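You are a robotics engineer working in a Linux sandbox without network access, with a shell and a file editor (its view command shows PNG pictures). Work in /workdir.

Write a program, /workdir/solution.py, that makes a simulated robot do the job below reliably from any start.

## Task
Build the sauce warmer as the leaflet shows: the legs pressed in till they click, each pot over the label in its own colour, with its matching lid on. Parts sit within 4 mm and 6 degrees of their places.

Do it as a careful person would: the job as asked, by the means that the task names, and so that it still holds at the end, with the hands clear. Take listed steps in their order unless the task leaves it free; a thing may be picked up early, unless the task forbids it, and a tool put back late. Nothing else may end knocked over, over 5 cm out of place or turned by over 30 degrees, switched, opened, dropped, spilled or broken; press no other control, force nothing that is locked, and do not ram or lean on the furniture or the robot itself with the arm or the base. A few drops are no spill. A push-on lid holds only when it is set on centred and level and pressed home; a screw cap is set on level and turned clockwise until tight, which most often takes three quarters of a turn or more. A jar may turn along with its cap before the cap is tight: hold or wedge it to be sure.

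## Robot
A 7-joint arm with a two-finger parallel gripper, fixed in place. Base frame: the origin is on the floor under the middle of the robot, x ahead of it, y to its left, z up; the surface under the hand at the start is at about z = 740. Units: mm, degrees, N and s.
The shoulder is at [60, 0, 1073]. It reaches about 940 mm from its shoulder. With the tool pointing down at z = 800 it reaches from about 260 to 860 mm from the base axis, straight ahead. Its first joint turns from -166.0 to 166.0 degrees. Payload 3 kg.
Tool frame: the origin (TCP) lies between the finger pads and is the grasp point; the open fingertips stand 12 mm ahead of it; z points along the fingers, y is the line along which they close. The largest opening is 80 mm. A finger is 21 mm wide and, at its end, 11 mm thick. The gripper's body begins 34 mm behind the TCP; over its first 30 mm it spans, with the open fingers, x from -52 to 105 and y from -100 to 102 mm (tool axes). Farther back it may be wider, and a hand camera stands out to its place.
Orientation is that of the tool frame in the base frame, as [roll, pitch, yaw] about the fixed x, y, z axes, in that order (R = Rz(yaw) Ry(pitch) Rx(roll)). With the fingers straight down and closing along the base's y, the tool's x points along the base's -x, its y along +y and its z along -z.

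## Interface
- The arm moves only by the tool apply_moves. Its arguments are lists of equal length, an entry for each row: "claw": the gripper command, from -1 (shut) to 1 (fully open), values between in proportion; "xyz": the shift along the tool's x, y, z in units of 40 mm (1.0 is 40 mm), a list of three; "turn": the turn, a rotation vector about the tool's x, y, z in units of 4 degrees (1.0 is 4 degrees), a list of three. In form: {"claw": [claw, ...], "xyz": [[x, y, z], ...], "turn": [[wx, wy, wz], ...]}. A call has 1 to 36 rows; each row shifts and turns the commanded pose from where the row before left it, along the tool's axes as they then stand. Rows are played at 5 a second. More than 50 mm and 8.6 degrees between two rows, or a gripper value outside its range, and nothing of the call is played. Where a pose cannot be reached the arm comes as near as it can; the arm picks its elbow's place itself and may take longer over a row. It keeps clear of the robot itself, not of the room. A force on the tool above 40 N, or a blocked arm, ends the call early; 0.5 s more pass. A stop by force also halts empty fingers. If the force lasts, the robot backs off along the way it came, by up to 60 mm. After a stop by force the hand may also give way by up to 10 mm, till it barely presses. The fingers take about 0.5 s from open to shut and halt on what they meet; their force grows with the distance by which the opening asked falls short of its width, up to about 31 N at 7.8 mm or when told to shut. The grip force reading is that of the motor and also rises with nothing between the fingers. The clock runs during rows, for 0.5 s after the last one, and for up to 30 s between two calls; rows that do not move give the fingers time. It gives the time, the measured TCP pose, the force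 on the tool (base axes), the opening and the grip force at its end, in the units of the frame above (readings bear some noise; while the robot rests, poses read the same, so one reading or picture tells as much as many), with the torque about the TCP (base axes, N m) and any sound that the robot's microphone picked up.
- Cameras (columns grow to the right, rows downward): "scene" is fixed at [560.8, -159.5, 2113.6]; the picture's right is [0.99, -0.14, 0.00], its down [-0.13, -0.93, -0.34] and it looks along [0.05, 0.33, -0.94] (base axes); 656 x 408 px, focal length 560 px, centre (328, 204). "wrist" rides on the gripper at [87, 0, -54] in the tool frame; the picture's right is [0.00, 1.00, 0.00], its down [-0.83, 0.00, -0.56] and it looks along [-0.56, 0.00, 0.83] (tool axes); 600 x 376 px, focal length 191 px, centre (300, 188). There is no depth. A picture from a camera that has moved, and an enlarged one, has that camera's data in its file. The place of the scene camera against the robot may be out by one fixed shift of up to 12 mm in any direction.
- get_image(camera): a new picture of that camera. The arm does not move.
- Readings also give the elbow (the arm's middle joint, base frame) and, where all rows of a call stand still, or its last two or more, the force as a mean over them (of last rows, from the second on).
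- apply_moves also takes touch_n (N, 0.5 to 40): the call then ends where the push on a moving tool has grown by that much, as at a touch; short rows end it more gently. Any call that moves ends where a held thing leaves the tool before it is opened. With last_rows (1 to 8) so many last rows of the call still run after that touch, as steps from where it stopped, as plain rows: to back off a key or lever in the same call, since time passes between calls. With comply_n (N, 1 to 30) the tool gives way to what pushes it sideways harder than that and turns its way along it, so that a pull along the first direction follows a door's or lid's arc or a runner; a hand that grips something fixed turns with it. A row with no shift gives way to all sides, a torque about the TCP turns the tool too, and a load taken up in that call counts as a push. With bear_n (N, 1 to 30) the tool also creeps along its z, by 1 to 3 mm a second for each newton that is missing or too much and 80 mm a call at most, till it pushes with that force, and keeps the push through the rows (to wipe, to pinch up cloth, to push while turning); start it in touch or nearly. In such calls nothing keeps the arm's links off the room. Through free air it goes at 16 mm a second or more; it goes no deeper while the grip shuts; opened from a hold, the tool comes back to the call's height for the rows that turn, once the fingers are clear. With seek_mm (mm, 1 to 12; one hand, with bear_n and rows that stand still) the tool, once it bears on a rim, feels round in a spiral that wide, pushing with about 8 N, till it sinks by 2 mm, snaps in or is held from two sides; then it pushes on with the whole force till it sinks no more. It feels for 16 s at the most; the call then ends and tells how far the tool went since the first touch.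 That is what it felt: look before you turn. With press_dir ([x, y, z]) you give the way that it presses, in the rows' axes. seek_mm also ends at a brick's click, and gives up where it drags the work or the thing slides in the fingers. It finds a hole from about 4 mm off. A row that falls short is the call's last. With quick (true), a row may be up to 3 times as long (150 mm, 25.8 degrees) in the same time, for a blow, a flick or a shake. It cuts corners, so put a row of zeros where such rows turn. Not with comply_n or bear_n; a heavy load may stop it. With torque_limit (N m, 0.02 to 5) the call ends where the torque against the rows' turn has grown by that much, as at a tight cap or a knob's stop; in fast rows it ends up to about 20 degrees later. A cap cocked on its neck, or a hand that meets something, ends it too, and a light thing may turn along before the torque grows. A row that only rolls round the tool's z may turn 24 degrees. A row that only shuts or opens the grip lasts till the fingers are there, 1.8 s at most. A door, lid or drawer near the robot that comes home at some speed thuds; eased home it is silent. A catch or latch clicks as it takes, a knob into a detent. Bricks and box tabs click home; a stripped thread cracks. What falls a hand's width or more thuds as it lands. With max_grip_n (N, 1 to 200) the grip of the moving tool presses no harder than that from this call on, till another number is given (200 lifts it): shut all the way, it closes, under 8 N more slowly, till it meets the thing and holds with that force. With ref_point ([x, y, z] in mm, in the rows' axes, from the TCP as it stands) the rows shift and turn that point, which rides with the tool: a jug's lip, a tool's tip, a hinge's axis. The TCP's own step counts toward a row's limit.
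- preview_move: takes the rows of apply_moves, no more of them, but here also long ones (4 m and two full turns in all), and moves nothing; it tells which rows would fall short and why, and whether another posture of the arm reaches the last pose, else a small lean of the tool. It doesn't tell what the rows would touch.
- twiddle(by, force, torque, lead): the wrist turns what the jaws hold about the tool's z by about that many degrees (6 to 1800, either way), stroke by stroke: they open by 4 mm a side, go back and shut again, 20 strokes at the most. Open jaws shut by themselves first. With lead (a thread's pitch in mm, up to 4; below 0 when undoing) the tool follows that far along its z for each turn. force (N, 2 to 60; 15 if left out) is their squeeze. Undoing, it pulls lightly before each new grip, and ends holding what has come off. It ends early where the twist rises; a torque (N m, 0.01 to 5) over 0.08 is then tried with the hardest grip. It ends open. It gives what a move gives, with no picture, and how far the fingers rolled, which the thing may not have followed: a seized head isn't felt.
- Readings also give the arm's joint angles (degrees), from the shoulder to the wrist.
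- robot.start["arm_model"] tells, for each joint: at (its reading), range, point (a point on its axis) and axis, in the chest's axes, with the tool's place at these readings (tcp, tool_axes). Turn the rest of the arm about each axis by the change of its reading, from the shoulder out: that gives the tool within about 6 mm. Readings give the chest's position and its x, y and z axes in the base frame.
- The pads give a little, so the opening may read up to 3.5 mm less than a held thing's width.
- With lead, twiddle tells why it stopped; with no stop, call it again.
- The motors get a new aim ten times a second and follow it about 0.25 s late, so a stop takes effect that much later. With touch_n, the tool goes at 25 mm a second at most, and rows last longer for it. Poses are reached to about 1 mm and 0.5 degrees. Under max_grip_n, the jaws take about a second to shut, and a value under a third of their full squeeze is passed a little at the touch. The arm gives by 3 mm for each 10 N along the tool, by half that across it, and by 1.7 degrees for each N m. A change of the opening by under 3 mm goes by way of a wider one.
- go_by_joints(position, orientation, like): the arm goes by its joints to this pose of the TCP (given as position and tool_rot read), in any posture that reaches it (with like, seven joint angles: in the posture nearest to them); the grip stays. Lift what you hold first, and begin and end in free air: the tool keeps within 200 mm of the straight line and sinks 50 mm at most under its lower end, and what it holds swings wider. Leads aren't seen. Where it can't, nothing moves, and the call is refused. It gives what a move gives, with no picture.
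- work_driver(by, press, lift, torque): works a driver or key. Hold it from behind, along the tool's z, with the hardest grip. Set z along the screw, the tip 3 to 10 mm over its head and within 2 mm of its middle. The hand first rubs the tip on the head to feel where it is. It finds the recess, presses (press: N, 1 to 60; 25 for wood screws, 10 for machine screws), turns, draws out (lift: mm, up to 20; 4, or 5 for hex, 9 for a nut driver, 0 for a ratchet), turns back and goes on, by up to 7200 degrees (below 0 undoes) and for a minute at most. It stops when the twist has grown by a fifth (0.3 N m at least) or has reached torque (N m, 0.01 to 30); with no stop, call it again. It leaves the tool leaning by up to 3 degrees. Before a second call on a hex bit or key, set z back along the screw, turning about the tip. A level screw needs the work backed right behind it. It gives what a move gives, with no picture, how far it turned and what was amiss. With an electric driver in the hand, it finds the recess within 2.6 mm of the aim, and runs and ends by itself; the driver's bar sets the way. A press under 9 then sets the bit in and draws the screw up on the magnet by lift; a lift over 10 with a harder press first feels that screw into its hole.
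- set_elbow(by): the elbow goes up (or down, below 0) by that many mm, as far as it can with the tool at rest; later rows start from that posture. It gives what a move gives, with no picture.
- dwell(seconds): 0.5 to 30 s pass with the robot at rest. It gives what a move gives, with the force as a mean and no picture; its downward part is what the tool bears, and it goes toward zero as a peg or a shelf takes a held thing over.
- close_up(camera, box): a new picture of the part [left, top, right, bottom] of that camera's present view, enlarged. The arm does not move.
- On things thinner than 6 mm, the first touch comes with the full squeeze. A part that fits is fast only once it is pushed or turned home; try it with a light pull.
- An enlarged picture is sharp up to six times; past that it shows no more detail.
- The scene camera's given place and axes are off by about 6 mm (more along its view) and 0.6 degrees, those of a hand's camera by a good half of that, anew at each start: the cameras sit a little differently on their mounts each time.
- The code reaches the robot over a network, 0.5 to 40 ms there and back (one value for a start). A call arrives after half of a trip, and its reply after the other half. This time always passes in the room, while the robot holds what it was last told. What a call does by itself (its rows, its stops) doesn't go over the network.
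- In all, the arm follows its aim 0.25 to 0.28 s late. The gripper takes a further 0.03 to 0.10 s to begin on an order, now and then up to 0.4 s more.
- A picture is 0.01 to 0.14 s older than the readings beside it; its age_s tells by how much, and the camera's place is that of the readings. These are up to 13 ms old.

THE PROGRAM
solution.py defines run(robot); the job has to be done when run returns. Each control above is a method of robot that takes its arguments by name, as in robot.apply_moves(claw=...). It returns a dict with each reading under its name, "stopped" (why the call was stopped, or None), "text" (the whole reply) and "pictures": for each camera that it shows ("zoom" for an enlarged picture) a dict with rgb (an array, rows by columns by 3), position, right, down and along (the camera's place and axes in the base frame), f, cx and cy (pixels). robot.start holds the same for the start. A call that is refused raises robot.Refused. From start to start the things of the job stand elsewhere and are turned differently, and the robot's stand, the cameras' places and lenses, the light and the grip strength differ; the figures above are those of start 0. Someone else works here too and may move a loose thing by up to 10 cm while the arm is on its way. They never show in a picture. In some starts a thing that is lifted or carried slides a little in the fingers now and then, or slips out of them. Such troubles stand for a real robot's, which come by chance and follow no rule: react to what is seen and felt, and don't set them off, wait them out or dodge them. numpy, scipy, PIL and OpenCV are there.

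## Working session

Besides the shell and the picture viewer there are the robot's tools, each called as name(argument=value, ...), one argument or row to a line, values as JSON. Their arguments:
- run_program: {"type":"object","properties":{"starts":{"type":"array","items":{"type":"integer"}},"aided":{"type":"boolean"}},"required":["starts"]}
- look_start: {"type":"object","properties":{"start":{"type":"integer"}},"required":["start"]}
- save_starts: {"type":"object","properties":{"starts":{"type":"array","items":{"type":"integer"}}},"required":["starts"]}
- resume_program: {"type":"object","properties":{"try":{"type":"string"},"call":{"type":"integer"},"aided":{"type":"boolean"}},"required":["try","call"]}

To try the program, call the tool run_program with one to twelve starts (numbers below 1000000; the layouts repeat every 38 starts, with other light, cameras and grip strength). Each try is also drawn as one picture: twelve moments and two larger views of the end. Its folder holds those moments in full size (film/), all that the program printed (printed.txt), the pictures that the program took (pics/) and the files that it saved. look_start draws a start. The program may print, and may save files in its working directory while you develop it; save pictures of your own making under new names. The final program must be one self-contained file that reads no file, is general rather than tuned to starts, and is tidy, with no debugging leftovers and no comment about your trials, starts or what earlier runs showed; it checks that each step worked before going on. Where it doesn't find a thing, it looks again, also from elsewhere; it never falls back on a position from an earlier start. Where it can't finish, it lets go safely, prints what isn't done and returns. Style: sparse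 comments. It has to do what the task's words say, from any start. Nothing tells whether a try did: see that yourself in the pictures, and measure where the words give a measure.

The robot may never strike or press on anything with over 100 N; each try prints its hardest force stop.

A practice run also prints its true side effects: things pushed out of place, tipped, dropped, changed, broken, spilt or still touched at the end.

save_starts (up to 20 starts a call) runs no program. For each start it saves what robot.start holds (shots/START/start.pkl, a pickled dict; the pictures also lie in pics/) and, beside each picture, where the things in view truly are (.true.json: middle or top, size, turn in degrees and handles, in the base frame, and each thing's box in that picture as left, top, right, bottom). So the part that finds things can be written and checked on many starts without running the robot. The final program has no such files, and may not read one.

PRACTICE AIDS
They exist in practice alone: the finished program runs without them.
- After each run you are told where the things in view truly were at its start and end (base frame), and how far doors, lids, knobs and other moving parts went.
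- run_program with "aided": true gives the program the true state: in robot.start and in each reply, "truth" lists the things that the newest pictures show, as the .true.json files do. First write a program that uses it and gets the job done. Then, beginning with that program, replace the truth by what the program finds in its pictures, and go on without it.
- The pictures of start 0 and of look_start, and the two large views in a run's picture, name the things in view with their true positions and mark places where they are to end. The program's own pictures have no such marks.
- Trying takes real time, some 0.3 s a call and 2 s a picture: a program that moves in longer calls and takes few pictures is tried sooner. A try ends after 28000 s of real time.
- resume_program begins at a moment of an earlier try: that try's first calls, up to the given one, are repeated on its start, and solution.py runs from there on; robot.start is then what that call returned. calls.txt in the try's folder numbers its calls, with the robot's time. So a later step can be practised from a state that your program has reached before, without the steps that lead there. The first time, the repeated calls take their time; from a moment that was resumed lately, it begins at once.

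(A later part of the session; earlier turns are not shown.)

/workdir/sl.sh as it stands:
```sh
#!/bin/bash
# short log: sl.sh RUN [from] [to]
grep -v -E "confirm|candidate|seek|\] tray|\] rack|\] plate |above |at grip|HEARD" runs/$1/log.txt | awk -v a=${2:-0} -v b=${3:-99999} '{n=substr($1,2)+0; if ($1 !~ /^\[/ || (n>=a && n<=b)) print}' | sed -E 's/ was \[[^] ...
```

run_program(
  starts=[152,154,159,160,170,173,175,176,178,183,185,187],
  aided=true,
)

```text
start 152: the program ran to its end; ended at 492 s after 352 calls; force stops 0; side effects: none; picture: runs/036_start152/film.png
truly, at the start (base frame, mm): slate base middle [495.0, 489.0, 751.0], turned 38.0 degrees; warmer plate middle [260.0, 658.0, 758.0], turned 51.0 degrees; tealight middle [410.0, 295.0, 748.0], turned -176.0 degrees; red sauce pot middle [802.0, 124.0, 769.0], turned 135.0 degrees; red pot lid middle [719.0, 54.0, 759.0], turned 116.0 degrees; tealight middle [469.0, 206.0, 748.0], turned -68.0 degrees; black sauce pot middle [904.0, 202.0, 769.0], turned 155.0 degrees; black pot lid middle [629.0, 317.0, 755.0], turned 173.0 degrees; tealight middle [778.0, 257.0, 752.0], turned -116.0 degrees; pink sauce pot middle [890.0, 90.0, 765.0], turned -122.0 degrees; pink pot lid middle [711.0, 363.0, 755.0], turned 164.0 degrees; warmer leg middle [288.0, 518.0, 800.0], turned 141.0 degrees; warmer leg middle [326.0, 565.0, 800.0], turned 141.0 degrees; warmer leg middle [364.0, 611.0, 800.0], turned 141.0 degrees; warmer leg middle [402.0, 657.0, 800.0], turned 141.0 degrees; green pot tray middle [750.0, 177.0, 747.0], turned -45.0 degrees
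truly, at the end (base frame, mm): slate base middle [494.0, 489.0, 751.0], turned 38.0 degrees; warmer plate middle [490.0, 496.0, 842.0], turned 38.0 degrees; red sauce pot middle [426.0, 446.0, 832.0], turned 158.0 degrees; red pot lid middle [426.0, 447.0, 865.0], turned 164.0 degrees; black sauce pot middle [489.0, 496.0, 832.0], turned 123.0 degrees; black pot lid middle [489.0, 496.0, 865.0], turned -170.0 degrees; pink sauce pot middle [555.0, 547.0, 832.0], turned -79.0 degrees; pink pot lid middle [555.0, 548.0, 865.0], turned -177.0 degrees; warmer leg middle [413.0, 392.0, 800.0], turned 123.0 degrees; warmer leg middle [371.0, 446.0, 800.0], turned 142.0 degrees; warmer leg middle [608.0, 546.0, 800.0], turned 122.0 degrees; warmer leg middle [566.0, 599.0, 800.0], turned 148.0 degrees; warmer leaflet middle [752.0, 617.0, 873.0], turned -43.0 degrees; green leg tray middle [287.0, 635.0, 753.0], turned -39.0 degrees
Setback: a move ended early (stopped in row 16: the held thing left the tool; the commanded pose is now the measured one)
Done.

start 154: the program ran to its end; ended at 440 s after 319 calls; force stops 0; side effects: none; picture: runs/036_start154/film.png
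truly, at the start (base frame, mm): slate base middle [522.0, 351.0, 751.0], turned -52.0 degrees; warmer plate middle [258.0, 586.0, 758.0], turned 39.0 degrees; tealight middle [837.0, 180.0, 752.0], turned -143.0 degrees; red sauce pot middle [929.0, 67.0, 765.0], turned 47.0 degrees; red pot lid middle [533.0, 140.0, 755.0], turned 2.0 degrees; tealight middle [389.0, 216.0, 748.0], turned 136.0 degrees; black sauce pot middle [686.0, 390.0, 765.0], turned -167.0 degrees; black pot lid middle [709.0, 4.0, 759.0], turned 44.0 degrees; tealight middle [845.0, -34.0, 748.0], turned -101.0 degrees; pink sauce pot middle [452.0, 180.0, 765.0], turned -139.0 degrees; pink pot lid middle [754.0, 192.0, 759.0], turned 42.0 degrees; warmer leg middle [257.0, 443.0, 800.0], turned 129.0 degrees; warmer leg middle [304.0, 481.0, 800.0], turned 129.0 degrees; warmer leg middle [351.0, 519.0, 800.0], turned 129.0 degrees; warmer leg middle [397.0, 556.0, 800.0], turned 129.0 degrees; green leg tray middle [280.0, 558.0, 753.0], turned -51.0 degrees
truly, at the end (base frame, mm): slate base middle [521.0, 351.0, 751.0], turned -52.0 degrees; warmer plate middle [528.0, 356.0, 842.0], turned -53.0 degrees; red sauce pot middle [479.0, 421.0, 832.0], turned 9.0 degrees; red pot lid middle [478.0, 421.0, 865.0], turned 30.0 degrees; black sauce pot middle [529.0, 355.0, 832.0], turned -159.0 degrees; black pot lid middle [528.0, 355.0, 865.0], turned 82.0 degrees; pink sauce pot middle [578.0, 289.0, 832.0], turned -137.0 degrees; pink pot lid middle [577.0, 289.0, 865.0], turned 54.0 degrees; warmer leg middle [425.0, 434.0, 800.0], turned 113.0 degrees; warmer leg middle [479.0, 475.0, 800.0], turned 112.0 degrees; warmer leg middle [577.0, 238.0, 800.0], turned 92.0 degrees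; warmer leg middle [631.0, 279.0, 800.0], turned 97.0 degrees; warmer leaflet middle [780.0, 539.0, 873.0], turned -45.0 degrees; green leg tray middle [281.0, 558.0, 753.0], turned -51.0 degrees; green pot tray middle [750.0, 106.0, 747.0], turned -45.0 degrees
Done.

start 159: the program ran to its end; ended at 1319 s after 1035 calls; force stops 9, the hardest at 44 N; side effects: none; picture: runs/036_start159/film.png
truly, at the start (base frame, mm): slate base middle [449.0, 393.0, 751.0], turned -48.0 degrees; warmer plate middle [182.0, 659.0, 758.0], turned 41.0 degrees; tealight middle [531.0, 482.0, 748.0], turned 169.0 degrees; red sauce pot middle [759.0, 141.0, 769.0], turned 71.0 degrees; red pot lid middle [886.0, 159.0, 755.0], turned 11.0 degrees; tealight middle [640.0, 127.0, 752.0], turned 156.0 degrees; black sauce pot middle [865.0, 254.0, 765.0], turned 42.0 degrees; black pot lid middle [452.0, 202.0, 755.0], turned 29.0 degrees; tealight middle [698.0, 334.0, 752.0], turned 23.0 degrees; pink sauce pot middle [680.0, 61.0, 769.0], turned 58.0 degrees; pink pot lid middle [710.0, 216.0, 759.0], turned 74.0 degrees; warmer leg middle [186.0, 517.0, 800.0], turned 131.0 degrees; warmer leg middle [232.0, 556.0, 800.0], turned 131.0 degrees; warmer leg middle [277.0, 596.0, 800.0], turned 131.0 degrees; warmer leg middle [322.0, 635.0, 800.0], turned 131.0 degrees; green pot tray middle [679.0, 177.0, 747.0], turned -45.0 degrees
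truly, at the end (base frame, mm): slate base middle [448.0, 393.0, 751.0], turned -48.0 degrees; warmer plate middle [181.0, 660.0, 758.0], turned 41.0 degrees; tealight middle [399.0, 458.0, 764.0], turned 176.0 degrees; red sauce pot middle [664.0, 134.0, 773.0], turned 76.0 degrees; red pot lid middle [886.0, 159.0, 755.0], turned 11.0 degrees; tealight middle [454.0, 399.0, 764.0], turned -172.0 degrees; black sauce pot middle [865.0, 254.0, 765.0], turned 42.0 degrees; black pot lid middle [429.0, 211.0, 755.0], turned 17.0 degrees; tealight middle [509.0, 338.0, 764.0], turned 37.0 degrees; pink sauce pot middle [596.0, 48.0, 773.0], turned 63.0 degrees; pink pot lid middle [610.0, 206.0, 772.0], turned 80.0 degrees; warmer leg middle [346.0, 467.0, 800.0], turned 112.0 degrees; warmer leg middle [396.0, 513.0, 800.0], turned 118.0 degrees; warmer leg middle [513.0, 284.0, 800.0], turned 92.0 degrees; warmer leg middle [186.0, 571.0, 750.0], turned 145.0 degrees; green leg tray middle [204.0, 634.0, 753.0], turned -49.0 degrees
Setback: the tealight sits badly in the fingers
Setback: a move ended early (stopped in row 2: the force on the tool passed its limit at 44 N (the readings are from after the stop); the commanded pose is now the measured one)
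Setback: a move ended early (stopped in row 2: the force on the tool passed its limit at 43 N (the readings are from after the stop); the commanded pose is now the measured one)
Setback: a move ended early (stopped in row 2: the force on the tool passed its limit at 41 N (the readings are from after the stop); the commanded pose is now the measured one)
Setback: a move ended early (stopped in row 2: the force on the tool passed its limit at 40 N (the readings are from after the stop); the commanded pose is now the measured one)
Setback: a move ended early (stopped in row 2: the force on the tool passed its limit at 40 N (the readings are from after the stop); the commanded pose is now the measured one)
Setback: the leg sits badly in the fingers
Setback: the leg sits badly in the fingers
Setback: the leg doesn't go in
Setback: there is no room to grip the leg
Setback: there is no room to grip the leg
Setback: there is no room to grip the leg
Setback: there is no room to grip the leg
Setback: there is no room to grip the leg
Not done: leg 4, plate 1, red pot 1, black pot 2, pink pot 3, red lid 1, black lid 2, pink lid 3

start 160: the program ran to its end; ended at 885 s after 550 calls; force stops 0; side effects: none; picture: runs/036_start160/film.png
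truly, at the start (base frame, mm): slate base middle [681.0, 14.0, 751.0], turned 72.0 degrees; warmer plate middle [590.0, 402.0, 758.0], turned 9.0 degrees; tealight middle [685.0, -375.0, 752.0], turned -137.0 degrees; red sauce pot middle [525.0, -461.0, 765.0], turned -163.0 degrees; red pot lid middle [657.0, -255.0, 759.0], turned -57.0 degrees; tealight middle [789.0, -446.0, 748.0], turned 175.0 degrees; black sauce pot middle [811.0, -359.0, 765.0], turned 62.0 degrees; black pot lid middle [504.0, -375.0, 759.0], turned 91.0 degrees; tealight middle [470.0, -2.0, 748.0], turned -23.0 degrees; pink sauce pot middle [479.0, -136.0, 765.0], turned -156.0 degrees; pink pot lid middle [824.0, -241.0, 755.0], turned 16.0 degrees; warmer leg middle [520.0, 279.0, 800.0], turned 99.0 degrees; warmer leg middle [579.0, 289.0, 800.0], turned 99.0 degrees; warmer leg middle [638.0, 299.0, 800.0], turned 99.0 degrees; warmer leg middle [697.0, 309.0, 800.0], turned 99.0 degrees
truly, at the end (base frame, mm): slate base middle [681.0, 14.0, 751.0], turned 72.0 degrees; warmer plate middle [673.0, 16.0, 842.0], turned -108.0 degrees; tealight middle [672.0, 16.0, 764.0], turned -105.0 degrees; red sauce pot middle [646.0, -62.0, 832.0], turned -123.0 degrees; red pot lid middle [657.0, -255.0, 759.0], turned -57.0 degrees; black sauce pot middle [1012.0, -392.0, 767.0], turned 22.0 degrees; black pot lid middle [504.0, -375.0, 759.0], turned 91.0 degrees; pink sauce pot middle [479.0, -136.0, 765.0], turned -156.0 degrees; pink pot lid middle [824.0, -241.0, 755.0], turned 16.0 degrees; warmer leg middle [666.0, -112.0, 800.0], turned 56.0 degrees; warmer leg middle [601.0, -90.0, 800.0], turned 61.0 degrees; warmer leg middle [679.0, 145.0, 800.0], turned 87.0 degrees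; green pot tray middle [605.0, -305.0, 747.0], turned -90.0 degrees
Setback: a move ended early (stopped in row 4: the held thing left the tool; the commanded pose is now the measured one)
Setback: no black pot was found
Setback: no black pot was found
Setback: no black pot was found
Setback: no black pot was found
Setback: no black pot was found
Setback: no black pot was found
Setback: no black pot was found
Setback: no black pot was found
Setback: no black pot was found
Setback: no black pot was found
Setback: a move ended early (the pose wasn't reached)
Setback: no black pot was found
Setback: no black pot was found
Not done: black pot 2, pink pot 3, red lid 1, black lid 2, pink lid 3

start 170: the program ran to its end; ended at 420 s after 303 calls; force stops 0; side effects: none; picture: runs/036_start170/film.png
truly, at the start (base frame, mm): slate base middle [476.0, 465.0, 751.0], turned -40.0 degrees; warmer plate middle [162.0, 734.0, 758.0], turned 47.0 degrees; tealight middle [337.0, 350.0, 748.0], turned 66.0 degrees; red sauce pot middle [725.0, 223.0, 769.0], turned 153.0 degrees; red pot lid middle [828.0, 364.0, 755.0], turned -92.0 degrees; tealight middle [837.0, 172.0, 748.0], turned -173.0 degrees; black sauce pot middle [802.0, 266.0, 769.0], turned 135.0 degrees; black pot lid middle [435.0, 307.0, 755.0], turned 164.0 degrees; tealight middle [559.0, 540.0, 748.0], turned -136.0 degrees; pink sauce pot middle [735.0, 86.0, 765.0], turned -60.0 degrees; pink pot lid middle [631.0, 260.0, 759.0], turned 56.0 degrees; warmer leg middle [180.0, 593.0, 800.0], turned 137.0 degrees; warmer leg middle [222.0, 637.0, 800.0], turned 137.0 degrees; warmer leg middle [263.0, 681.0, 800.0], turned 137.0 degrees; warmer leg middle [304.0, 724.0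, 800.0], turned 137.0 degrees; green pot tray middle [679.0, 247.0, 747.0], turned -45.0 degrees
truly, at the end (base frame, mm): slate base middle [476.0, 465.0, 751.0], turned -40.0 degrees; warmer plate middle [481.0, 471.0, 842.0], turned -40.0 degrees; red sauce pot middle [419.0, 524.0, 832.0], turned -172.0 degrees; red pot lid middle [419.0, 524.0, 865.0], turned -86.0 degrees; black sauce pot middle [482.0, 472.0, 832.0], turned 165.0 degrees; black pot lid middle [483.0, 472.0, 865.0], turned 174.0 degrees; pink sauce pot middle [545.0, 419.0, 832.0], turned -25.0 degrees; pink pot lid middle [546.0, 419.0, 865.0], turned 71.0 degrees; warmer leg middle [365.0, 526.0, 800.0], turned 120.0 degrees; warmer leg middle [409.0, 578.0, 800.0], turned 120.0 degrees; warmer leg middle [598.0, 418.0, 800.0], turned 105.0 degrees; warmer leaflet middle [622.0, 709.0, 873.0], turned -37.0 degrees; green pot tray middle [679.0, 247.0, 747.0], turned -45.0 degrees; green leg tray middle [188.0, 710.0, 753.0], turned -43.0 degrees
Done.

start 173: the program ran to its end; ended at 437 s after 315 calls; force stops 0; side effects: none; picture: runs/036_start173/film.png
truly, at the start (base frame, mm): slate base middle [453.0, 467.0, 751.0], turned -45.0 degrees; warmer plate middle [189.0, 734.0, 758.0], turned 52.0 degrees; tealight middle [836.0, 397.0, 748.0], turned 29.0 degrees; red sauce pot middle [753.0, 113.0, 765.0], turned 90.0 degrees; red pot lid middle [594.0, 505.0, 755.0], turned -27.0 degrees; tealight middle [453.0, 627.0, 748.0], turned -118.0 degrees; black sauce pot middle [582.0, 158.0, 769.0], turned 162.0 degrees; black pot lid middle [853.0, 188.0, 755.0], turned -132.0 degrees; tealight middle [890.0, 252.0, 748.0], turned -165.0 degrees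; pink sauce pot middle [423.0, 314.0, 765.0], turned 164.0 degrees; pink pot lid middle [691.0, 35.0, 755.0], turned 88.0 degrees; warmer leg middle [221.0, 595.0, 800.0], turned 142.0 degrees; warmer leg middle [258.0, 643.0, 800.0], turned 142.0 degrees; warmer leg middle [294.0, 690.0, 800.0], turned 142.0 degrees; warmer leg middle [331.0, 738.0, 800.0], turned 142.0 degrees; green pot tray middle [679.0, 247.0, 747.0], turned -45.0 degrees
truly, at the end (base frame, mm): slate base middle [453.0, 467.0, 751.0], turned -45.0 degrees; warmer plate middle [459.0, 474.0, 842.0], turned -45.0 degrees; red sauce pot middle [401.0, 531.0, 832.0], turned 139.0 degrees; red pot lid middle [400.0, 531.0, 865.0], turned -27.0 degrees; black sauce pot middle [459.0, 475.0, 832.0], turned -163.0 degrees; black pot lid middle [459.0, 474.0, 865.0], turned -97.0 degrees; pink sauce pot middle [517.0, 416.0, 832.0], turned 164.0 degrees; pink pot lid middle [516.0, 415.0, 865.0], turned 129.0 degrees; warmer leg middle [347.0, 537.0, 800.0], turned 130.0 degrees; warmer leg middle [395.0, 585.0, 800.0], turned 129.0 degrees; warmer leg middle [570.0, 409.0, 800.0], turned 109.0 degrees; warmer leaflet middle [703.0, 668.0, 873.0], turned -48.0 degrees; green pot tray middle [679.0, 247.0, 747.0], turned -45.0 degrees; green leg tray middle [217.0, 712.0, 753.0], turned -38.0 degrees
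Done.

start 175: the program ran to its end; ended at 416 s after 312 calls; force stops 0; side effects: none; picture: runs/036_start175/film.png
truly, at the start (base frame, mm): slate base middle [446.0, 474.0, 751.0], turned -41.0 degrees; warmer plate middle [209.0, 718.0, 758.0], turned 45.0 degrees; tealight middle [601.0, 63.0, 748.0], turned -42.0 degrees; red sauce pot middle [586.0, 535.0, 765.0], turned 39.0 degrees; red pot lid middle [742.0, 325.0, 759.0], turned 135.0 degrees; tealight middle [282.0, 394.0, 748.0], turned 76.0 degrees; black sauce pot middle [822.0, 391.0, 765.0], turned 150.0 degrees; black pot lid middle [402.0, 328.0, 755.0], turned 32.0 degrees; tealight middle [656.0, 355.0, 752.0], turned -164.0 degrees; pink sauce pot middle [561.0, 182.0, 769.0], turned -151.0 degrees; pink pot lid middle [808.0, 290.0, 759.0], turned 49.0 degrees; warmer leg middle [223.0, 576.0, 800.0], turned 135.0 degrees; warmer leg middle [265.0, 619.0, 800.0], turned 135.0 degrees; warmer leg middle [308.0, 661.0, 800.0], turned 135.0 degrees; warmer leg middle [350.0, 704.0, 800.0], turned 135.0 degrees; green leg tray middle [233.0, 693.0, 753.0], turned -45.0 degrees
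truly, at the end (base frame, mm): slate base middle [446.0, 474.0, 751.0], turned -41.0 degrees; warmer plate middle [452.0, 480.0, 842.0], turned -40.0 degrees; red sauce pot middle [389.0, 534.0, 832.0], turned 53.0 degrees; red pot lid middle [388.0, 534.0, 865.0], turned 169.0 degrees; black sauce pot middle [452.0, 480.0, 832.0], turned 119.0 degrees; black pot lid middle [452.0, 481.0, 865.0], turned 42.0 degrees; pink sauce pot middle [513.0, 426.0, 832.0], turned -127.0 degrees; pink pot lid middle [513.0, 427.0, 865.0], turned 69.0 degrees; warmer leg middle [335.0, 535.0, 800.0], turned 129.0 degrees; warmer leg middle [380.0, 587.0, 800.0], turned 125.0 degrees; warmer leg middle [523.0, 373.0, 800.0], turned 105.0 degrees; warmer leg middle [568.0, 425.0, 800.0], turned 109.0 degrees; warmer leaflet middle [673.0, 704.0, 873.0], turned -44.0 degrees; green leg tray middle [233.0, 693.0, 753.0], turned -45.0 degrees; green pot tray middle [679.0, 247.0, 747.0], turned -45.0 degrees
Done.

start 176: the program ran to its end; ended at 464 s after 342 calls; force stops 0; side effects: none; picture: runs/036_start176/film.png
truly, at the start (base frame, mm): slate base middle [528.0, 409.0, 751.0], turned -46.0 degrees; warmer plate middle [260.0, 648.0, 758.0], turned 49.0 degrees; tealight middle [655.0, 466.0, 748.0], turned -161.0 degrees; red sauce pot middle [653.0, 148.0, 769.0], turned -168.0 degrees; red pot lid middle [882.0, 189.0, 759.0], turned -115.0 degrees; tealight middle [725.0, 57.0, 752.0], turned -2.0 degrees; black sauce pot middle [872.0, 345.0, 765.0], turned -56.0 degrees; black pot lid middle [422.0, 293.0, 755.0], turned -53.0 degrees; tealight middle [522.0, 219.0, 748.0], turned 180.0 degrees; pink sauce pot middle [831.0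, 44.0, 765.0], turned -42.0 degrees; pink pot lid middle [702.0, 224.0, 759.0], turned 41.0 degrees; warmer leg middle [284.0, 508.0, 800.0], turned 139.0 degrees; warmer leg middle [324.0, 553.0, 800.0], turned 139.0 degrees; warmer leg middle [363.0, 599.0, 800.0], turned 139.0 degrees; warmer leg middle [402.0, 644.0, 800.0], turned 139.0 degrees; green pot tray middle [750.0, 177.0, 747.0], turned -45.0 degrees
truly, at the end (base frame, mm): slate base middle [528.0, 410.0, 751.0], turned -46.0 degrees; warmer plate middle [534.0, 416.0, 842.0], turned -46.0 degrees; red sauce pot middle [477.0, 474.0, 832.0], turned -134.0 degrees; red pot lid middle [477.0, 475.0, 865.0], turned -66.0 degrees; black sauce pot middle [534.0, 415.0, 832.0], turned -127.0 degrees; black pot lid middle [534.0, 415.0, 865.0], turned -49.0 degrees; pink sauce pot middle [590.0, 356.0, 832.0], turned -11.0 degrees; pink pot lid middle [590.0, 356.0, 865.0], turned 56.0 degrees; warmer leg middle [424.0, 482.0, 800.0], turned 123.0 degrees; warmer leg middle [473.0, 529.0, 800.0], turned 128.0 degrees; warmer leg middle [595.0, 302.0, 800.0], turned 103.0 degrees; warmer leg middle [644.0, 349.0, 800.0], turned 107.0 degrees; warmer leaflet middle [721.0, 630.0, 873.0], turned -40.0 degrees; green leg tray middle [287.0, 625.0, 753.0], turned -41.0 degrees; green pot tray middle [750.0, 177.0, 747.0], turned -45.0 degrees
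Done.

start 178: the program ran to its end; ended at 424 s after 304 calls; force stops 0; side effects: none; picture: runs/036_start178/film.png
truly, at the start (base frame, mm): slate base middle [610.0, -15.0, 751.0], turned 170.0 degrees; warmer plate middle [609.0, 306.0, 758.0], turned 3.0 degrees; tealight middle [755.0, -176.0, 748.0], turned -76.0 degrees; red sauce pot middle [443.0, -177.0, 765.0], turned 13.0 degrees; red pot lid middle [645.0, -529.0, 755.0], turned 8.0 degrees; tealight middle [511.0, -312.0, 752.0], turned 170.0 degrees; black sauce pot middle [818.0, -418.0, 765.0], turned 157.0 degrees; black pot lid middle [522.0, -415.0, 759.0], turned -60.0 degrees; tealight middle [666.0, -304.0, 752.0], turned -123.0 degrees; pink sauce pot middle [571.0, -160.0, 765.0], turned -29.0 degrees; pink pot lid middle [608.0, -424.0, 759.0], turned -141.0 degrees; warmer leg middle [525.0, 192.0, 800.0], turned 93.0 degrees; warmer leg middle [585.0, 195.0, 800.0], turned 93.0 degrees; warmer leg middle [645.0, 198.0, 800.0], turned 93.0 degrees; warmer leg middle [705.0, 202.0, 800.0], turned 93.0 degrees; green pot tray middle [605.0, -355.0, 747.0], turned -90.0 degrees
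truly, at the end (base frame, mm): slate base middle [610.0, -15.0, 751.0], turned 170.0 degrees; warmer plate middle [610.0, -23.0, 842.0], turned -10.0 degrees; red sauce pot middle [690.0, -37.0, 832.0], turned 33.0 degrees; red pot lid middle [689.0, -36.0, 865.0], turned 48.0 degrees; black sauce pot middle [609.0, -22.0, 832.0], turned 67.0 degrees; black pot lid middle [610.0, -22.0, 865.0], turned -21.0 degrees; pink sauce pot middle [529.0, -9.0, 832.0], turned -14.0 degrees; pink pot lid middle [530.0, -9.0, 865.0], turned -106.0 degrees; warmer leg middle [737.0, -13.0, 800.0], turned 69.0 degrees; warmer leg middle [725.0, -79.0, 800.0], turned 89.0 degrees; warmer leg middle [493.0, 33.0, 800.0], turned 80.0 degrees; warmer leg middle [481.0, -34.0, 800.0], turned 95.0 degrees; warmer leaflet middle [919.0, 12.0, 873.0], turned -88.0 degrees; green leg tray middle [611.0, 272.0, 753.0], turned -87.0 degrees; green pot tray middle [605.0, -355.0, 747.0], turned -90.0 degrees
Done.

start 183: the program ran to its end; ended at 427 s after 304 calls; force stops 0; side effects: none; picture: runs/036_start183/film.png
truly, at the start (base frame, mm): slate base middle [452.0, 488.0, 751.0], turned 123.0 degrees; warmer plate middle [197.0, 738.0, 758.0], turned 40.0 degrees; tealight middle [629.0, 190.0, 752.0], turned 39.0 degrees; red sauce pot middle [842.0, 383.0, 765.0], turned 40.0 degrees; red pot lid middle [742.0, 325.0, 759.0], turned 135.0 degrees; tealight middle [590.0, 268.0, 752.0], turned 111.0 degrees; black sauce pot middle [773.0, 226.0, 769.0], turned -179.0 degrees; black pot lid middle [388.0, 344.0, 755.0], turned -97.0 degrees; tealight middle [436.0, 267.0, 748.0], turned -10.0 degrees; pink sauce pot middle [699.0, 39.0, 765.0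], turned -128.0 degrees; pink pot lid middle [672.0, 255.0, 759.0], turned 135.0 degrees; warmer leg middle [199.0, 596.0, 800.0], turned 130.0 degrees; warmer leg middle [245.0, 634.0, 800.0], turned 130.0 degrees; warmer leg middle [291.0, 673.0, 800.0], turned 130.0 degrees; warmer leg middle [337.0, 711.0, 800.0], turned 130.0 degrees; green pot tray middle [679.0, 247.0, 747.0], turned -45.0 degrees
truly, at the end (base frame, mm): slate base middle [452.0, 488.0, 751.0], turned 123.0 degrees; warmer plate middle [445.0, 483.0, 842.0], turned -57.0 degrees; red sauce pot middle [490.0, 413.0, 832.0], turned -13.0 degrees; red pot lid middle [490.0, 412.0, 865.0], turned 153.0 degrees; black sauce pot middle [445.0, 483.0, 832.0], turned -147.0 degrees; black pot lid middle [445.0, 483.0, 865.0], turned -95.0 degrees; pink sauce pot middle [401.0, 551.0, 832.0], turned -76.0 degrees; pink pot lid middle [401.0, 551.0, 865.0], turned 173.0 degrees; warmer leg middle [483.0, 361.0, 800.0], turned 98.0 degrees; warmer leg middle [406.0, 606.0, 800.0], turned 117.0 degrees; warmer leg middle [349.0, 569.0, 800.0], turned 123.0 degrees; warmer leaflet middle [647.0, 722.0, 873.0], turned -46.0 degrees; green leg tray middle [220.0, 711.0, 753.0], turned -50.0 degrees; green pot tray middle [679.0, 247.0, 747.0], turned -45.0 degrees
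Done.

start 185: the program ran to its end; ended at 455 s after 330 calls; force stops 0; side effects: none; picture: runs/036_start185/film.png
truly, at the start (base frame, mm): slate base middle [502.0, 391.0, 751.0], turned 142.0 degrees; warmer plate middle [206.0, 584.0, 758.0], turned 44.0 degrees; tealight middle [742.0, -45.0, 748.0], turned -1.0 degrees; red sauce pot middle [779.0, 89.0, 769.0], turned -75.0 degrees; red pot lid middle [742.0, 184.0, 759.0], turned 135.0 degrees; tealight middle [393.0, 306.0, 748.0], turned -145.0 degrees; black sauce pot middle [901.0, 159.0, 765.0], turned 17.0 degrees; black pot lid middle [547.0, 83.0, 759.0], turned -39.0 degrees; tealight middle [501.0, 200.0, 748.0], turned -157.0 degrees; pink sauce pot middle [696.0, 30.0, 769.0], turned 140.0 degrees; pink pot lid middle [610.0, 150.0, 759.0], turned -105.0 degrees; warmer leg middle [217.0, 443.0, 800.0], turned 134.0 degrees; warmer leg middle [260.0, 484.0, 800.0], turned 134.0 degrees; warmer leg middle [304.0, 525.0, 800.0], turned 134.0 degrees; warmer leg middle [347.0, 567.0, 800.0], turned 134.0 degrees; green pot tray middle [679.0, 106.0, 747.0], turned -45.0 degrees
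truly, at the end (base frame, mm): slate base middle [502.0, 391.0, 751.0], turned 142.0 degrees; warmer plate middle [497.0, 385.0, 842.0], turned -38.0 degrees; tealight middle [433.0, 435.0, 764.0], turned 51.0 degrees; red sauce pot middle [563.0, 334.0, 832.0], turned -41.0 degrees; red pot lid middle [563.0, 333.0, 865.0], turned 152.0 degrees; tealight middle [497.0, 384.0, 764.0], turned -147.0 degrees; black sauce pot middle [497.0, 384.0, 832.0], turned -11.0 degrees; black pot lid middle [497.0, 383.0, 865.0], turned -6.0 degrees; tealight middle [562.0, 334.0, 764.0], turned -153.0 degrees; pink sauce pot middle [433.0, 434.0, 832.0], turned -173.0 degrees; pink pot lid middle [433.0, 434.0, 865.0], turned -73.0 degrees; warmer leg middle [615.0, 335.0, 800.0], turned 92.0 degrees; warmer leg middle [573.0, 281.0, 800.0], turned 97.0 degrees; warmer leg middle [420.0, 488.0, 800.0], turned 122.0 degrees; warmer leg middle [378.0, 435.0, 800.0], turned 127.0 degrees; warmer leaflet middle [631.0, 555.0, 873.0], turned -45.0 degrees
Setback: the tealight isn't where it was
Done.

start 187: the program ran to its end; ended at 413 s after 298 calls; force stops 0; side effects: none; picture: runs/036_start187/film.png
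truly, at the start (base frame, mm): slate base middle [652.0, 72.0, 751.0], turned -114.0 degrees; warmer plate middle [606.0, 436.0, 758.0], turned -7.0 degrees; tealight middle [414.0, -62.0, 748.0], turned -53.0 degrees; red sauce pot middle [649.0, -197.0, 769.0], turned 104.0 degrees; red pot lid middle [691.0, -410.0, 755.0], turned -140.0 degrees; tealight middle [412.0, -195.0, 748.0], turned -150.0 degrees; black sauce pot middle [683.0, -281.0, 769.0], turned 15.0 degrees; black pot lid middle [538.0, -167.0, 759.0], turned 73.0 degrees; tealight middle [819.0, -338.0, 748.0], turned 104.0 degrees; pink sauce pot middle [505.0, -329.0, 769.0], turned 90.0 degrees; pink pot lid middle [467.0, 36.0, 755.0], turned 110.0 degrees; warmer leg middle [502.0, 338.0, 800.0], turned 83.0 degrees; warmer leg middle [562.0, 331.0, 800.0], turned 83.0 degrees; warmer leg middle [621.0, 323.0, 800.0], turned 83.0 degrees; warmer leg middle [681.0, 315.0, 800.0], turned 83.0 degrees; green leg tray middle [601.0, 401.0, 753.0], turned -97.0 degrees
truly, at the end (base frame, mm): slate base middle [652.0, 72.0, 751.0], turned -114.0 degrees; warmer plate middle [661.0, 69.0, 842.0], turned -114.0 degrees; red sauce pot middle [695.0, 143.0, 832.0], turned 136.0 degrees; red pot lid middle [694.0, 143.0, 865.0], turned -94.0 degrees; black sauce pot middle [660.0, 68.0, 832.0], turned 46.0 degrees; black pot lid middle [661.0, 69.0, 865.0], turned 98.0 degrees; pink sauce pot middle [627.0, -6.0, 832.0], turned 116.0 degrees; pink pot lid middle [628.0, -7.0, 865.0], turned 106.0 degrees; warmer leg middle [741.0, 168.0, 800.0], turned 61.0 degrees; warmer leg middle [679.0, 196.0, 800.0], turned 66.0 degrees; warmer leg middle [641.0, -58.0, 800.0], turned 46.0 degrees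; warmer leg middle [579.0, -31.0, 800.0], turned 51.0 degrees; warmer leaflet middle [911.0, 161.0, 873.0], turned -89.0 degrees; green leg tray middle [601.0, 401.0, 753.0], turned -97.0 degrees; green pot tray middle [605.0, -255.0, 747.0], turned -90.0 degrees
Done.
```

```bash
cd /workdir && ./sl.sh 036_start159 0 330 | cut -c1-170
```

```text
[14 19s] base 0.88
[14 19s] leaflet 1.43 [586.31 541.55] -40.72
[28 39s] calibrated 0.97 [-0.77 4.32 -0.04 -0.07 0.22 0.07] [448.81 393.89 762. ] -47.82
[28 39s] ('red', 'black', 'pink')
[28 39s] legs [0.81 0.83 0.75 0.77 0.8 0.84 0.77 0.76]
[28 39s] grip tealight 1.02 tilt -0.00 [595.06 0.72] 52
[31 50s] pin tealight 0.98 [530.96 482.68 740. ] [0.63 0.41] 0.00
[35 54s] pin tealight 0.93 [531.28 482.59 740. ] [ 0.33 -0.09] 0.00
[40 60s] hold tealight 0.93 [0.09 0.31 0.3 ] [-0. 0.04 0. ]
[41 60s] warmer 0.97 [ 0.37 -0.28] -0.03
[45 65s] set tealight True [ 0.61 -0.65 0. ] False
[47 68s] TRUTH tealight [400.0, 459.0, 764.0] yaw 175.00 tilt 0 tcp [400.7 461.1 846.2]
[48 68s] pin tealight 1.00 [399.91 460.03 756. ] [ 0.07 -0.4 ] 52.18
[48 68s] grip tealight 1.31 tilt -0.00 [515.12 27.43] 52
[50 72s] pin tealight 0.95 [639.66 127.12 744. ] [ 0.54 -0.54] 0.00
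[54 77s] pin tealight 0.93 [640.24 127.18 744. ] [0.58 0.06] 0.00
[60 85s] hold tealight 0.98 [ 0.16 0.58 -0.06] [ 0. 0.25 -0. ]
[61 85s] warmer 0.99 [0.12 0.2 ] -0.02
[63 88s] set tealight True [ 0.31 0.18 -0.3 ] False
[65 92s] TRUTH tealight [455.0, 400.0, 764.0] yaw -172.00 tilt 0 tcp [455.7 399. 846.1]
[66 92s] pin tealight 1.00 [455.03 400.51 756. ] [-0. 0.98] 17.18
[66 92s] grip tealight 6.10 tilt -0.00 [640.08 -17.22] 52
[68 95s] pin tealight 0.97 [697.74 335.26 744. ] [ 0.75 -0.33] 0.00
[71 98s] pin tealight 0.90 [698.22 335.86 744. ] [0.48 0.6 ] 0.00
[73 106s] TRUTH red sauce pot [761.0, 139.0, 774.0] yaw 71.00 tilt 8 tcp [698.3 334. 797.5]
[73 106s] TRUTH pink sauce pot [683.0, 59.0, 774.0] yaw 58.00 tilt 8 tcp [698.3 334. 797.5]
[73 106s] TRUTH pink pot lid [712.0, 215.0, 777.0] yaw 74.00 tilt 8 tcp [698.3 334. 797.5]
[73 106s] TRUTH green pot tray [680.0, 177.0, 764.0] yaw -45.00 tilt 8 tcp [698.3 334. 797.5]
[74 108s] TRUTH red sauce pot [663.0, 168.0, 777.0] yaw 85.00 tilt 5 tcp [509.3 336.8 810.3]
[74 108s] TRUTH black pot lid [435.0, 206.0, 755.0] yaw 17.00 tilt 0 tcp [509.3 336.8 810.3]
[74 108s] TRUTH pink sauce pot [605.0, 72.0, 774.0] yaw 72.00 tilt 5 tcp [509.3 336.8 810.3]
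[74 108s] TRUTH pink pot lid [595.0, 230.0, 775.0] yaw 88.00 tilt 5 tcp [509.3 336.8 810.3]
[74 108s] TRUTH green pot tray [571.0, 186.0, 761.0] yaw -29.00 tilt 5 tcp [509.3 336.8 810.3]
[76 109s] hold tealight 0.40 [-0.49 0.21 -2.13] [ 0. -1.05 0. ]
[76 109s] SETBACK the tealight sits badly in the fingers
[81 115s] hold tealight 0.42 [ 1.42 -0.09 -5.28] [ 0. -0.29 -0. ]
[85 118s] hold tealight 0.41 [-0.23 0.04 -1.6 ] [-0. -1.41 -0. ]
[88 125s] TRUTH tealight [334.0, 277.0, 748.0] yaw 39.00 tilt 0 tcp [332.3 277.3 951.9]
[103 144s] warmer 0.62 [-0.41 -0.03] -0.01
[103 144s] legs [0.82 0.8 0.73 0.73 0.83 0.8 0.74 0.72]
[103 144s] grip tealight 0.99 tilt -0.00 [319.56 0.52] 52
[106 152s] pin tealight 0.90 [333.53 278.01 740. ] [ 0.53 -0.01] 0.00
[110 157s] pin tealight 0.95 [333.94 278.55 740. ] [0.42 0.54] 0.00
[115 162s] hold tealight 0.94 [0.15 0.66 0.3 ] [-0. -0.03 0. ]
[116 162s] warmer 0.71 [-0.32 0.48] 0.02
[117 164s] TRUTH red sauce pot [661.0, 170.0, 791.0] yaw 85.00 tilt 0 tcp [509.8 340.6 794.7]
[117 164s] TRUTH pink sauce pot [604.0, 73.0, 791.0] yaw 72.00 tilt 0 tcp [509.8 340.6 794.7]
[117 164s] TRUTH pink pot lid [594.0, 231.0, 781.0] yaw 88.00 tilt 0 tcp [509.8 340.6 794.7]
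[117 164s] TRUTH green pot tray [571.0, 186.0, 769.0] yaw -30.00 tilt 0 tcp [509.8 340.6 794.7]
[120 167s] set tealight True [ 2.15 2.35 20.2 ] False
[125 172s] STOP stopped in row 3: the force on the tool passed its limit at 42 N (the readings are from after the stop); the commanded pose is now the
[125 172s] set tealight True [ 2.75 3.65 20.1 ] False
[128 174s] hold tealight 0.90 [0.21 0.46 3.57] [ 0. -1.17 0. ]
[129 174s] warmer 0.73 [-0.16 0.26] 0.02
[131 176s] TRUTH red sauce pot [661.0, 168.0, 781.0] yaw 84.00 tilt 3 tcp [511.8 341.2 794.6]
[131 176s] TRUTH pink sauce pot [602.0, 72.0, 779.0] yaw 71.00 tilt 3 tcp [511.8 341.2 794.6]
[131 176s] TRUTH pink pot lid [595.0, 230.0, 777.0] yaw 87.00 tilt 3 tcp [511.8 341.2 794.6]
[131 176s] TRUTH green pot tray [571.0, 186.0, 764.0] yaw -30.00 tilt 3 tcp [511.8 341.2 794.6]
[131 176s] STOP stopped in row 2: the force on the tool passed its limit at 44 N (the readings are from after the stop); the commanded pose is now the
[131 176s] SETBACK a move ended early (stopped in row 2: the force on the tool passed its limit at 44 N (the readings are from after the stop); the co
[132 177s] TRUTH pink sauce pot [602.0, 72.0, 774.0] yaw 71.00 tilt 5 tcp [512.2 341.3 796.1]
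[136 182s] hold tealight 0.90 [0.03 0.43 0.64] [-0. -0.79 -0. ]
[141 190s] TRUTH tealight [292.0, 320.0, 748.0] yaw 52.00 tilt 0 tcp [291.7 321.3 825.4]
[158 212s] warmer 0.61 [ 0.08 -0.26] -0.00
[158 212s] legs [0.83 0.85 0.71 0.72 0.83 0.85 0.73 0.72]
[158 212s] suspect tealight 0.97 [295.64 320.4 ] 742.00
[166 226s] hunt tealight 0.88 [291.81 320.72 747.95] 1.52 -132.97
[166 226s] grip tealight 0.99 tilt -1.51 [320.68 -0.7 ] 52
[168 230s] pin tealight 0.63 [291.71 320.45 739.94] [-0.24 -0.43] -0.01
[171 234s] pin tealight 0.73 [292.56 321.69 739.98] [0.85 1.24] -0.01
[176 240s] hold tealight 0.94 [-0.46 0.58 -0.07] [ 0. 1.39 -0. ]
[177 240s] warmer 0.72 [-0.13 0.17] 0.01
[178 242s] TRUTH pink sauce pot [601.0, 73.0, 791.0] yaw 71.00 tilt 0 tcp [510.8 340.7 793.9]
[181 244s] TRUTH red sauce pot [661.0, 166.0, 777.0] yaw 83.00 tilt 5 tcp [513.2 341.2 796.1]
[181 244s] STOP stopped in row 3: the force on the tool passed its limit at 43 N (the readings are from after the stop); the commanded pose is now the
[181 244s] set tealight True [ 3.76 2.79 20.75] False
[183 246s] TRUTH red sauce pot [659.0, 168.0, 791.0] yaw 83.00 tilt 0 tcp [511.4 341.5 791.4]
[186 249s] STOP stopped in row 3: the force on the tool passed its limit at 42 N (the readings are from after the stop); the commanded pose is now the
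[186 249s] set tealight True [ 3.06 2.59 20.85] False
[189 251s] hold tealight 0.90 [0.14 0.54 2.53] [ 0. -1.32 -0. ]
[190 251s] warmer 0.71 [-0.17 0.23] 0.00
[191 253s] TRUTH black pot lid [433.0, 208.0, 755.0] yaw 17.00 tilt 0 tcp [509.9 340.8 791.4]
[191 253s] TRUTH pink sauce pot [598.0, 73.0, 791.0] yaw 70.00 tilt 0 tcp [509.9 340.8 791.4]
[192 254s] TRUTH red sauce pot [660.0, 165.0, 778.0] yaw 82.00 tilt 4 tcp [511.4 342.1 794.9]
[192 254s] TRUTH pink sauce pot [598.0, 71.0, 776.0] yaw 70.00 tilt 4 tcp [511.4 342.1 794.9]
[192 254s] TRUTH pink pot lid [596.0, 229.0, 775.0] yaw 86.00 tilt 4 tcp [511.4 342.1 794.9]
[192 254s] TRUTH green pot tray [570.0, 186.0, 762.0] yaw -32.00 tilt 4 tcp [511.4 342.1 794.9]
[192 254s] STOP stopped in row 2: the force on the tool passed its limit at 43 N (the readings are from after the stop); the commanded pose is now the
[192 254s] SETBACK a move ended early (stopped in row 2: the force on the tool passed its limit at 43 N (the readings are from after the stop); the co
[193 254s] TRUTH pink sauce pot [598.0, 71.0, 774.0] yaw 70.00 tilt 5 tcp [511.9 342. 796. ]
[193 254s] TRUTH pink pot lid [596.0, 229.0, 774.0] yaw 86.00 tilt 5 tcp [511.9 342. 796. ]
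[197 259s] hold tealight 0.92 [-0.38 0.38 0.68] [-0. -0.67 -0. ]
[203 268s] TRUTH tealight [334.0, 280.0, 748.0] yaw 44.00 tilt 0 tcp [332.1 280.2 826.1]
[220 291s] warmer 0.65 [-0.12 -0.48] -0.01
[220 291s] legs [0.83 0.81 0.77 0.73 0.84 0.84 0.78 0.73]
[220 291s] suspect tealight 0.97 [335.6 278.42] 742.00
[226 303s] hunt tealight 0.87 [333.29 280.51 747.97] 1.61 -131.41
[226 303s] grip tealight 1.00 tilt -1.61 [316.53 -1.5 ] 52
[229 309s] pin tealight 0.63 [333.45 280.03 739.96] [ 0.02 -0.64] 72.19
[234 314s] pin tealight 0.73 [333.86 280.67 739.98] [0.41 0.64] 72.19
[239 320s] hold tealight 0.90 [-0.01 0.43 0.15] [-0. 1.6 0. ]
[240 320s] warmer 0.72 [0.13 0.04] -0.01
[244 324s] TRUTH red sauce pot [659.0, 164.0, 777.0] yaw 82.00 tilt 5 tcp [511.5 341.6 796.4]
[244 324s] TRUTH pink pot lid [596.0, 229.0, 775.0] yaw 85.00 tilt 5 tcp [511.5 341.6 796.4]
[244 324s] set tealight True [ 1.74 2.59 19.16] False
[249 329s] TRUTH pink pot lid [596.0, 229.0, 775.0] yaw 85.00 tilt 5 tcp [511.8 340.9 796.1]
[249 329s] set tealight True [ 2.04 1.89 18.86] False
[252 331s] hold tealight 0.90 [0.51 0.35 3.96] [-0. -1.18 -0. ]
[253 331s] warmer 0.71 [ 0.13 -0.26] -0.01
[254 332s] TRUTH red sauce pot [658.0, 165.0, 791.0] yaw 81.00 tilt 0 tcp [509.5 340.8 791.5]
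[254 332s] TRUTH pink sauce pot [595.0, 73.0, 791.0] yaw 69.00 tilt 0 tcp [509.5 340.8 791.5]
[255 333s] STOP stopped in row 2: the force on the tool passed its limit at 41 N (the readings are from after the stop); the commanded pose is now the
[255 333s] SETBACK a move ended early (stopped in row 2: the force on the tool passed its limit at 41 N (the readings are from after the stop); the co
[260 339s] hold tealight 0.71 [0.27 0.17 2.06] [-0. -2.3 -0. ]
[281 370s] warmer 0.61 [ 0.03 -0.05] -0.01
[281 370s] legs [0.85 0.84 0.76 0.75 0.86 0.84 0.77 0.75]
[281 370s] suspect tealight 0.97 [295.61 322.12] 742.00
[289 383s] hunt tealight 0.88 [291.2 323.21 747.86] 1.75 -126.60
[289 383s] grip tealight 0.99 tilt -1.74 [321.58 -0.55] 52
[291 388s] pin tealight 0.63 [291.19 323.09 739.85] [-0.16 -0.32] -0.01
[295 393s] pin tealight 0.75 [291.98 323.71 739.88] [0.79 0.62] -0.01
[300 399s] hold tealight 0.94 [-0.37 0.48 0.1 ] [0. 1.72 0. ]
[301 399s] warmer 0.73 [-0.01 0.26] 0.02
[302 401s] TRUTH red sauce pot [657.0, 163.0, 789.0] yaw 80.00 tilt 1 tcp [510.7 342. 795.9]
[302 401s] TRUTH pink sauce pot [593.0, 71.0, 789.0] yaw 68.00 tilt 1 tcp [510.7 342. 795.9]
[302 401s] TRUTH pink pot lid [595.0, 229.0, 780.0] yaw 84.00 tilt 1 tcp [510.7 342. 795.9]
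[302 401s] TRUTH green pot tray [569.0, 186.0, 768.0] yaw -34.00 tilt 1 tcp [510.7 342. 795.9]
[303 402s] TRUTH red sauce pot [657.0, 163.0, 791.0] yaw 80.00 tilt 0 tcp [510.9 342.2 793.6]
[303 402s] TRUTH pink sauce pot [593.0, 71.0, 791.0] yaw 68.00 tilt 0 tcp [510.9 342.2 793.6]
[303 402s] TRUTH pink pot lid [595.0, 229.0, 781.0] yaw 84.00 tilt 0 tcp [510.9 342.2 793.6]
[303 402s] TRUTH green pot tray [569.0, 186.0, 769.0] yaw -34.00 tilt 0 tcp [510.9 342.2 793.6]
[305 404s] TRUTH pink sauce pot [594.0, 70.0, 774.0] yaw 68.00 tilt 5 tcp [512. 341.5 793.9]
[305 404s] TRUTH green pot tray [569.0, 185.0, 761.0] yaw -34.00 tilt 5 tcp [512. 341.5 793.9]
[305 404s] set tealight True [ 1.93 2.62 16.77] False
[307 406s] TRUTH red sauce pot [657.0, 162.0, 786.0] yaw 80.00 tilt 2 tcp [511.3 342.1 790.7]
[307 406s] TRUTH pink sauce pot [593.0, 71.0, 786.0] yaw 68.00 tilt 2 tcp [511.3 342.1 790.7]
[307 406s] TRUTH pink pot lid [596.0, 228.0, 779.0] yaw 84.00 tilt 2 tcp [511.3 342.1 790.7]
[307 406s] TRUTH green pot tray [569.0, 185.0, 766.0] yaw -34.00 tilt 2 tcp [511.3 342.1 790.7]
[308 406s] TRUTH pink sauce pot [593.0, 71.0, 790.0] yaw 68.00 tilt 0 tcp [510.6 341.4 789.9]
[310 408s] TRUTH red sauce pot [658.0, 161.0, 776.0] yaw 80.00 tilt 5 tcp [511. 340.1 793.6]
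[310 408s] set tealight True [ 0.93 1.22 16.47] False
[313 410s] hold tealight 0.67 [1.33 0.25 5.79] [ 0. -2.7 -0. ]
[315 411s] hold tealight 0.62 [-0.07 0.19 -0.6 ] [ 0. -0.18 -0. ]
[316 411s] warmer 0.74 [0.12 0.04] -0.00
[317 413s] TRUTH black pot lid [431.0, 210.0, 755.0] yaw 17.00 tilt 0 tcp [510.4 341.5 789. ]
[318 414s] STOP stopped in row 2: the force on the tool passed its limit at 40 N (the readings are from after the stop); the commanded pose is now the
[318 414s] SETBACK a move ended early (stopped in row 2: the force on the tool passed its limit at 40 N (the readings are from after the stop); the co
[323 420s] hold tealight 0.54 [ 0.43 0.73 -1.03] [0. 0.8 0. ]
[328 428s] TRUTH tealight [248.0, 364.0, 748.0] yaw 60.00 tilt 0 tcp [249.8 364. 826. ]
```

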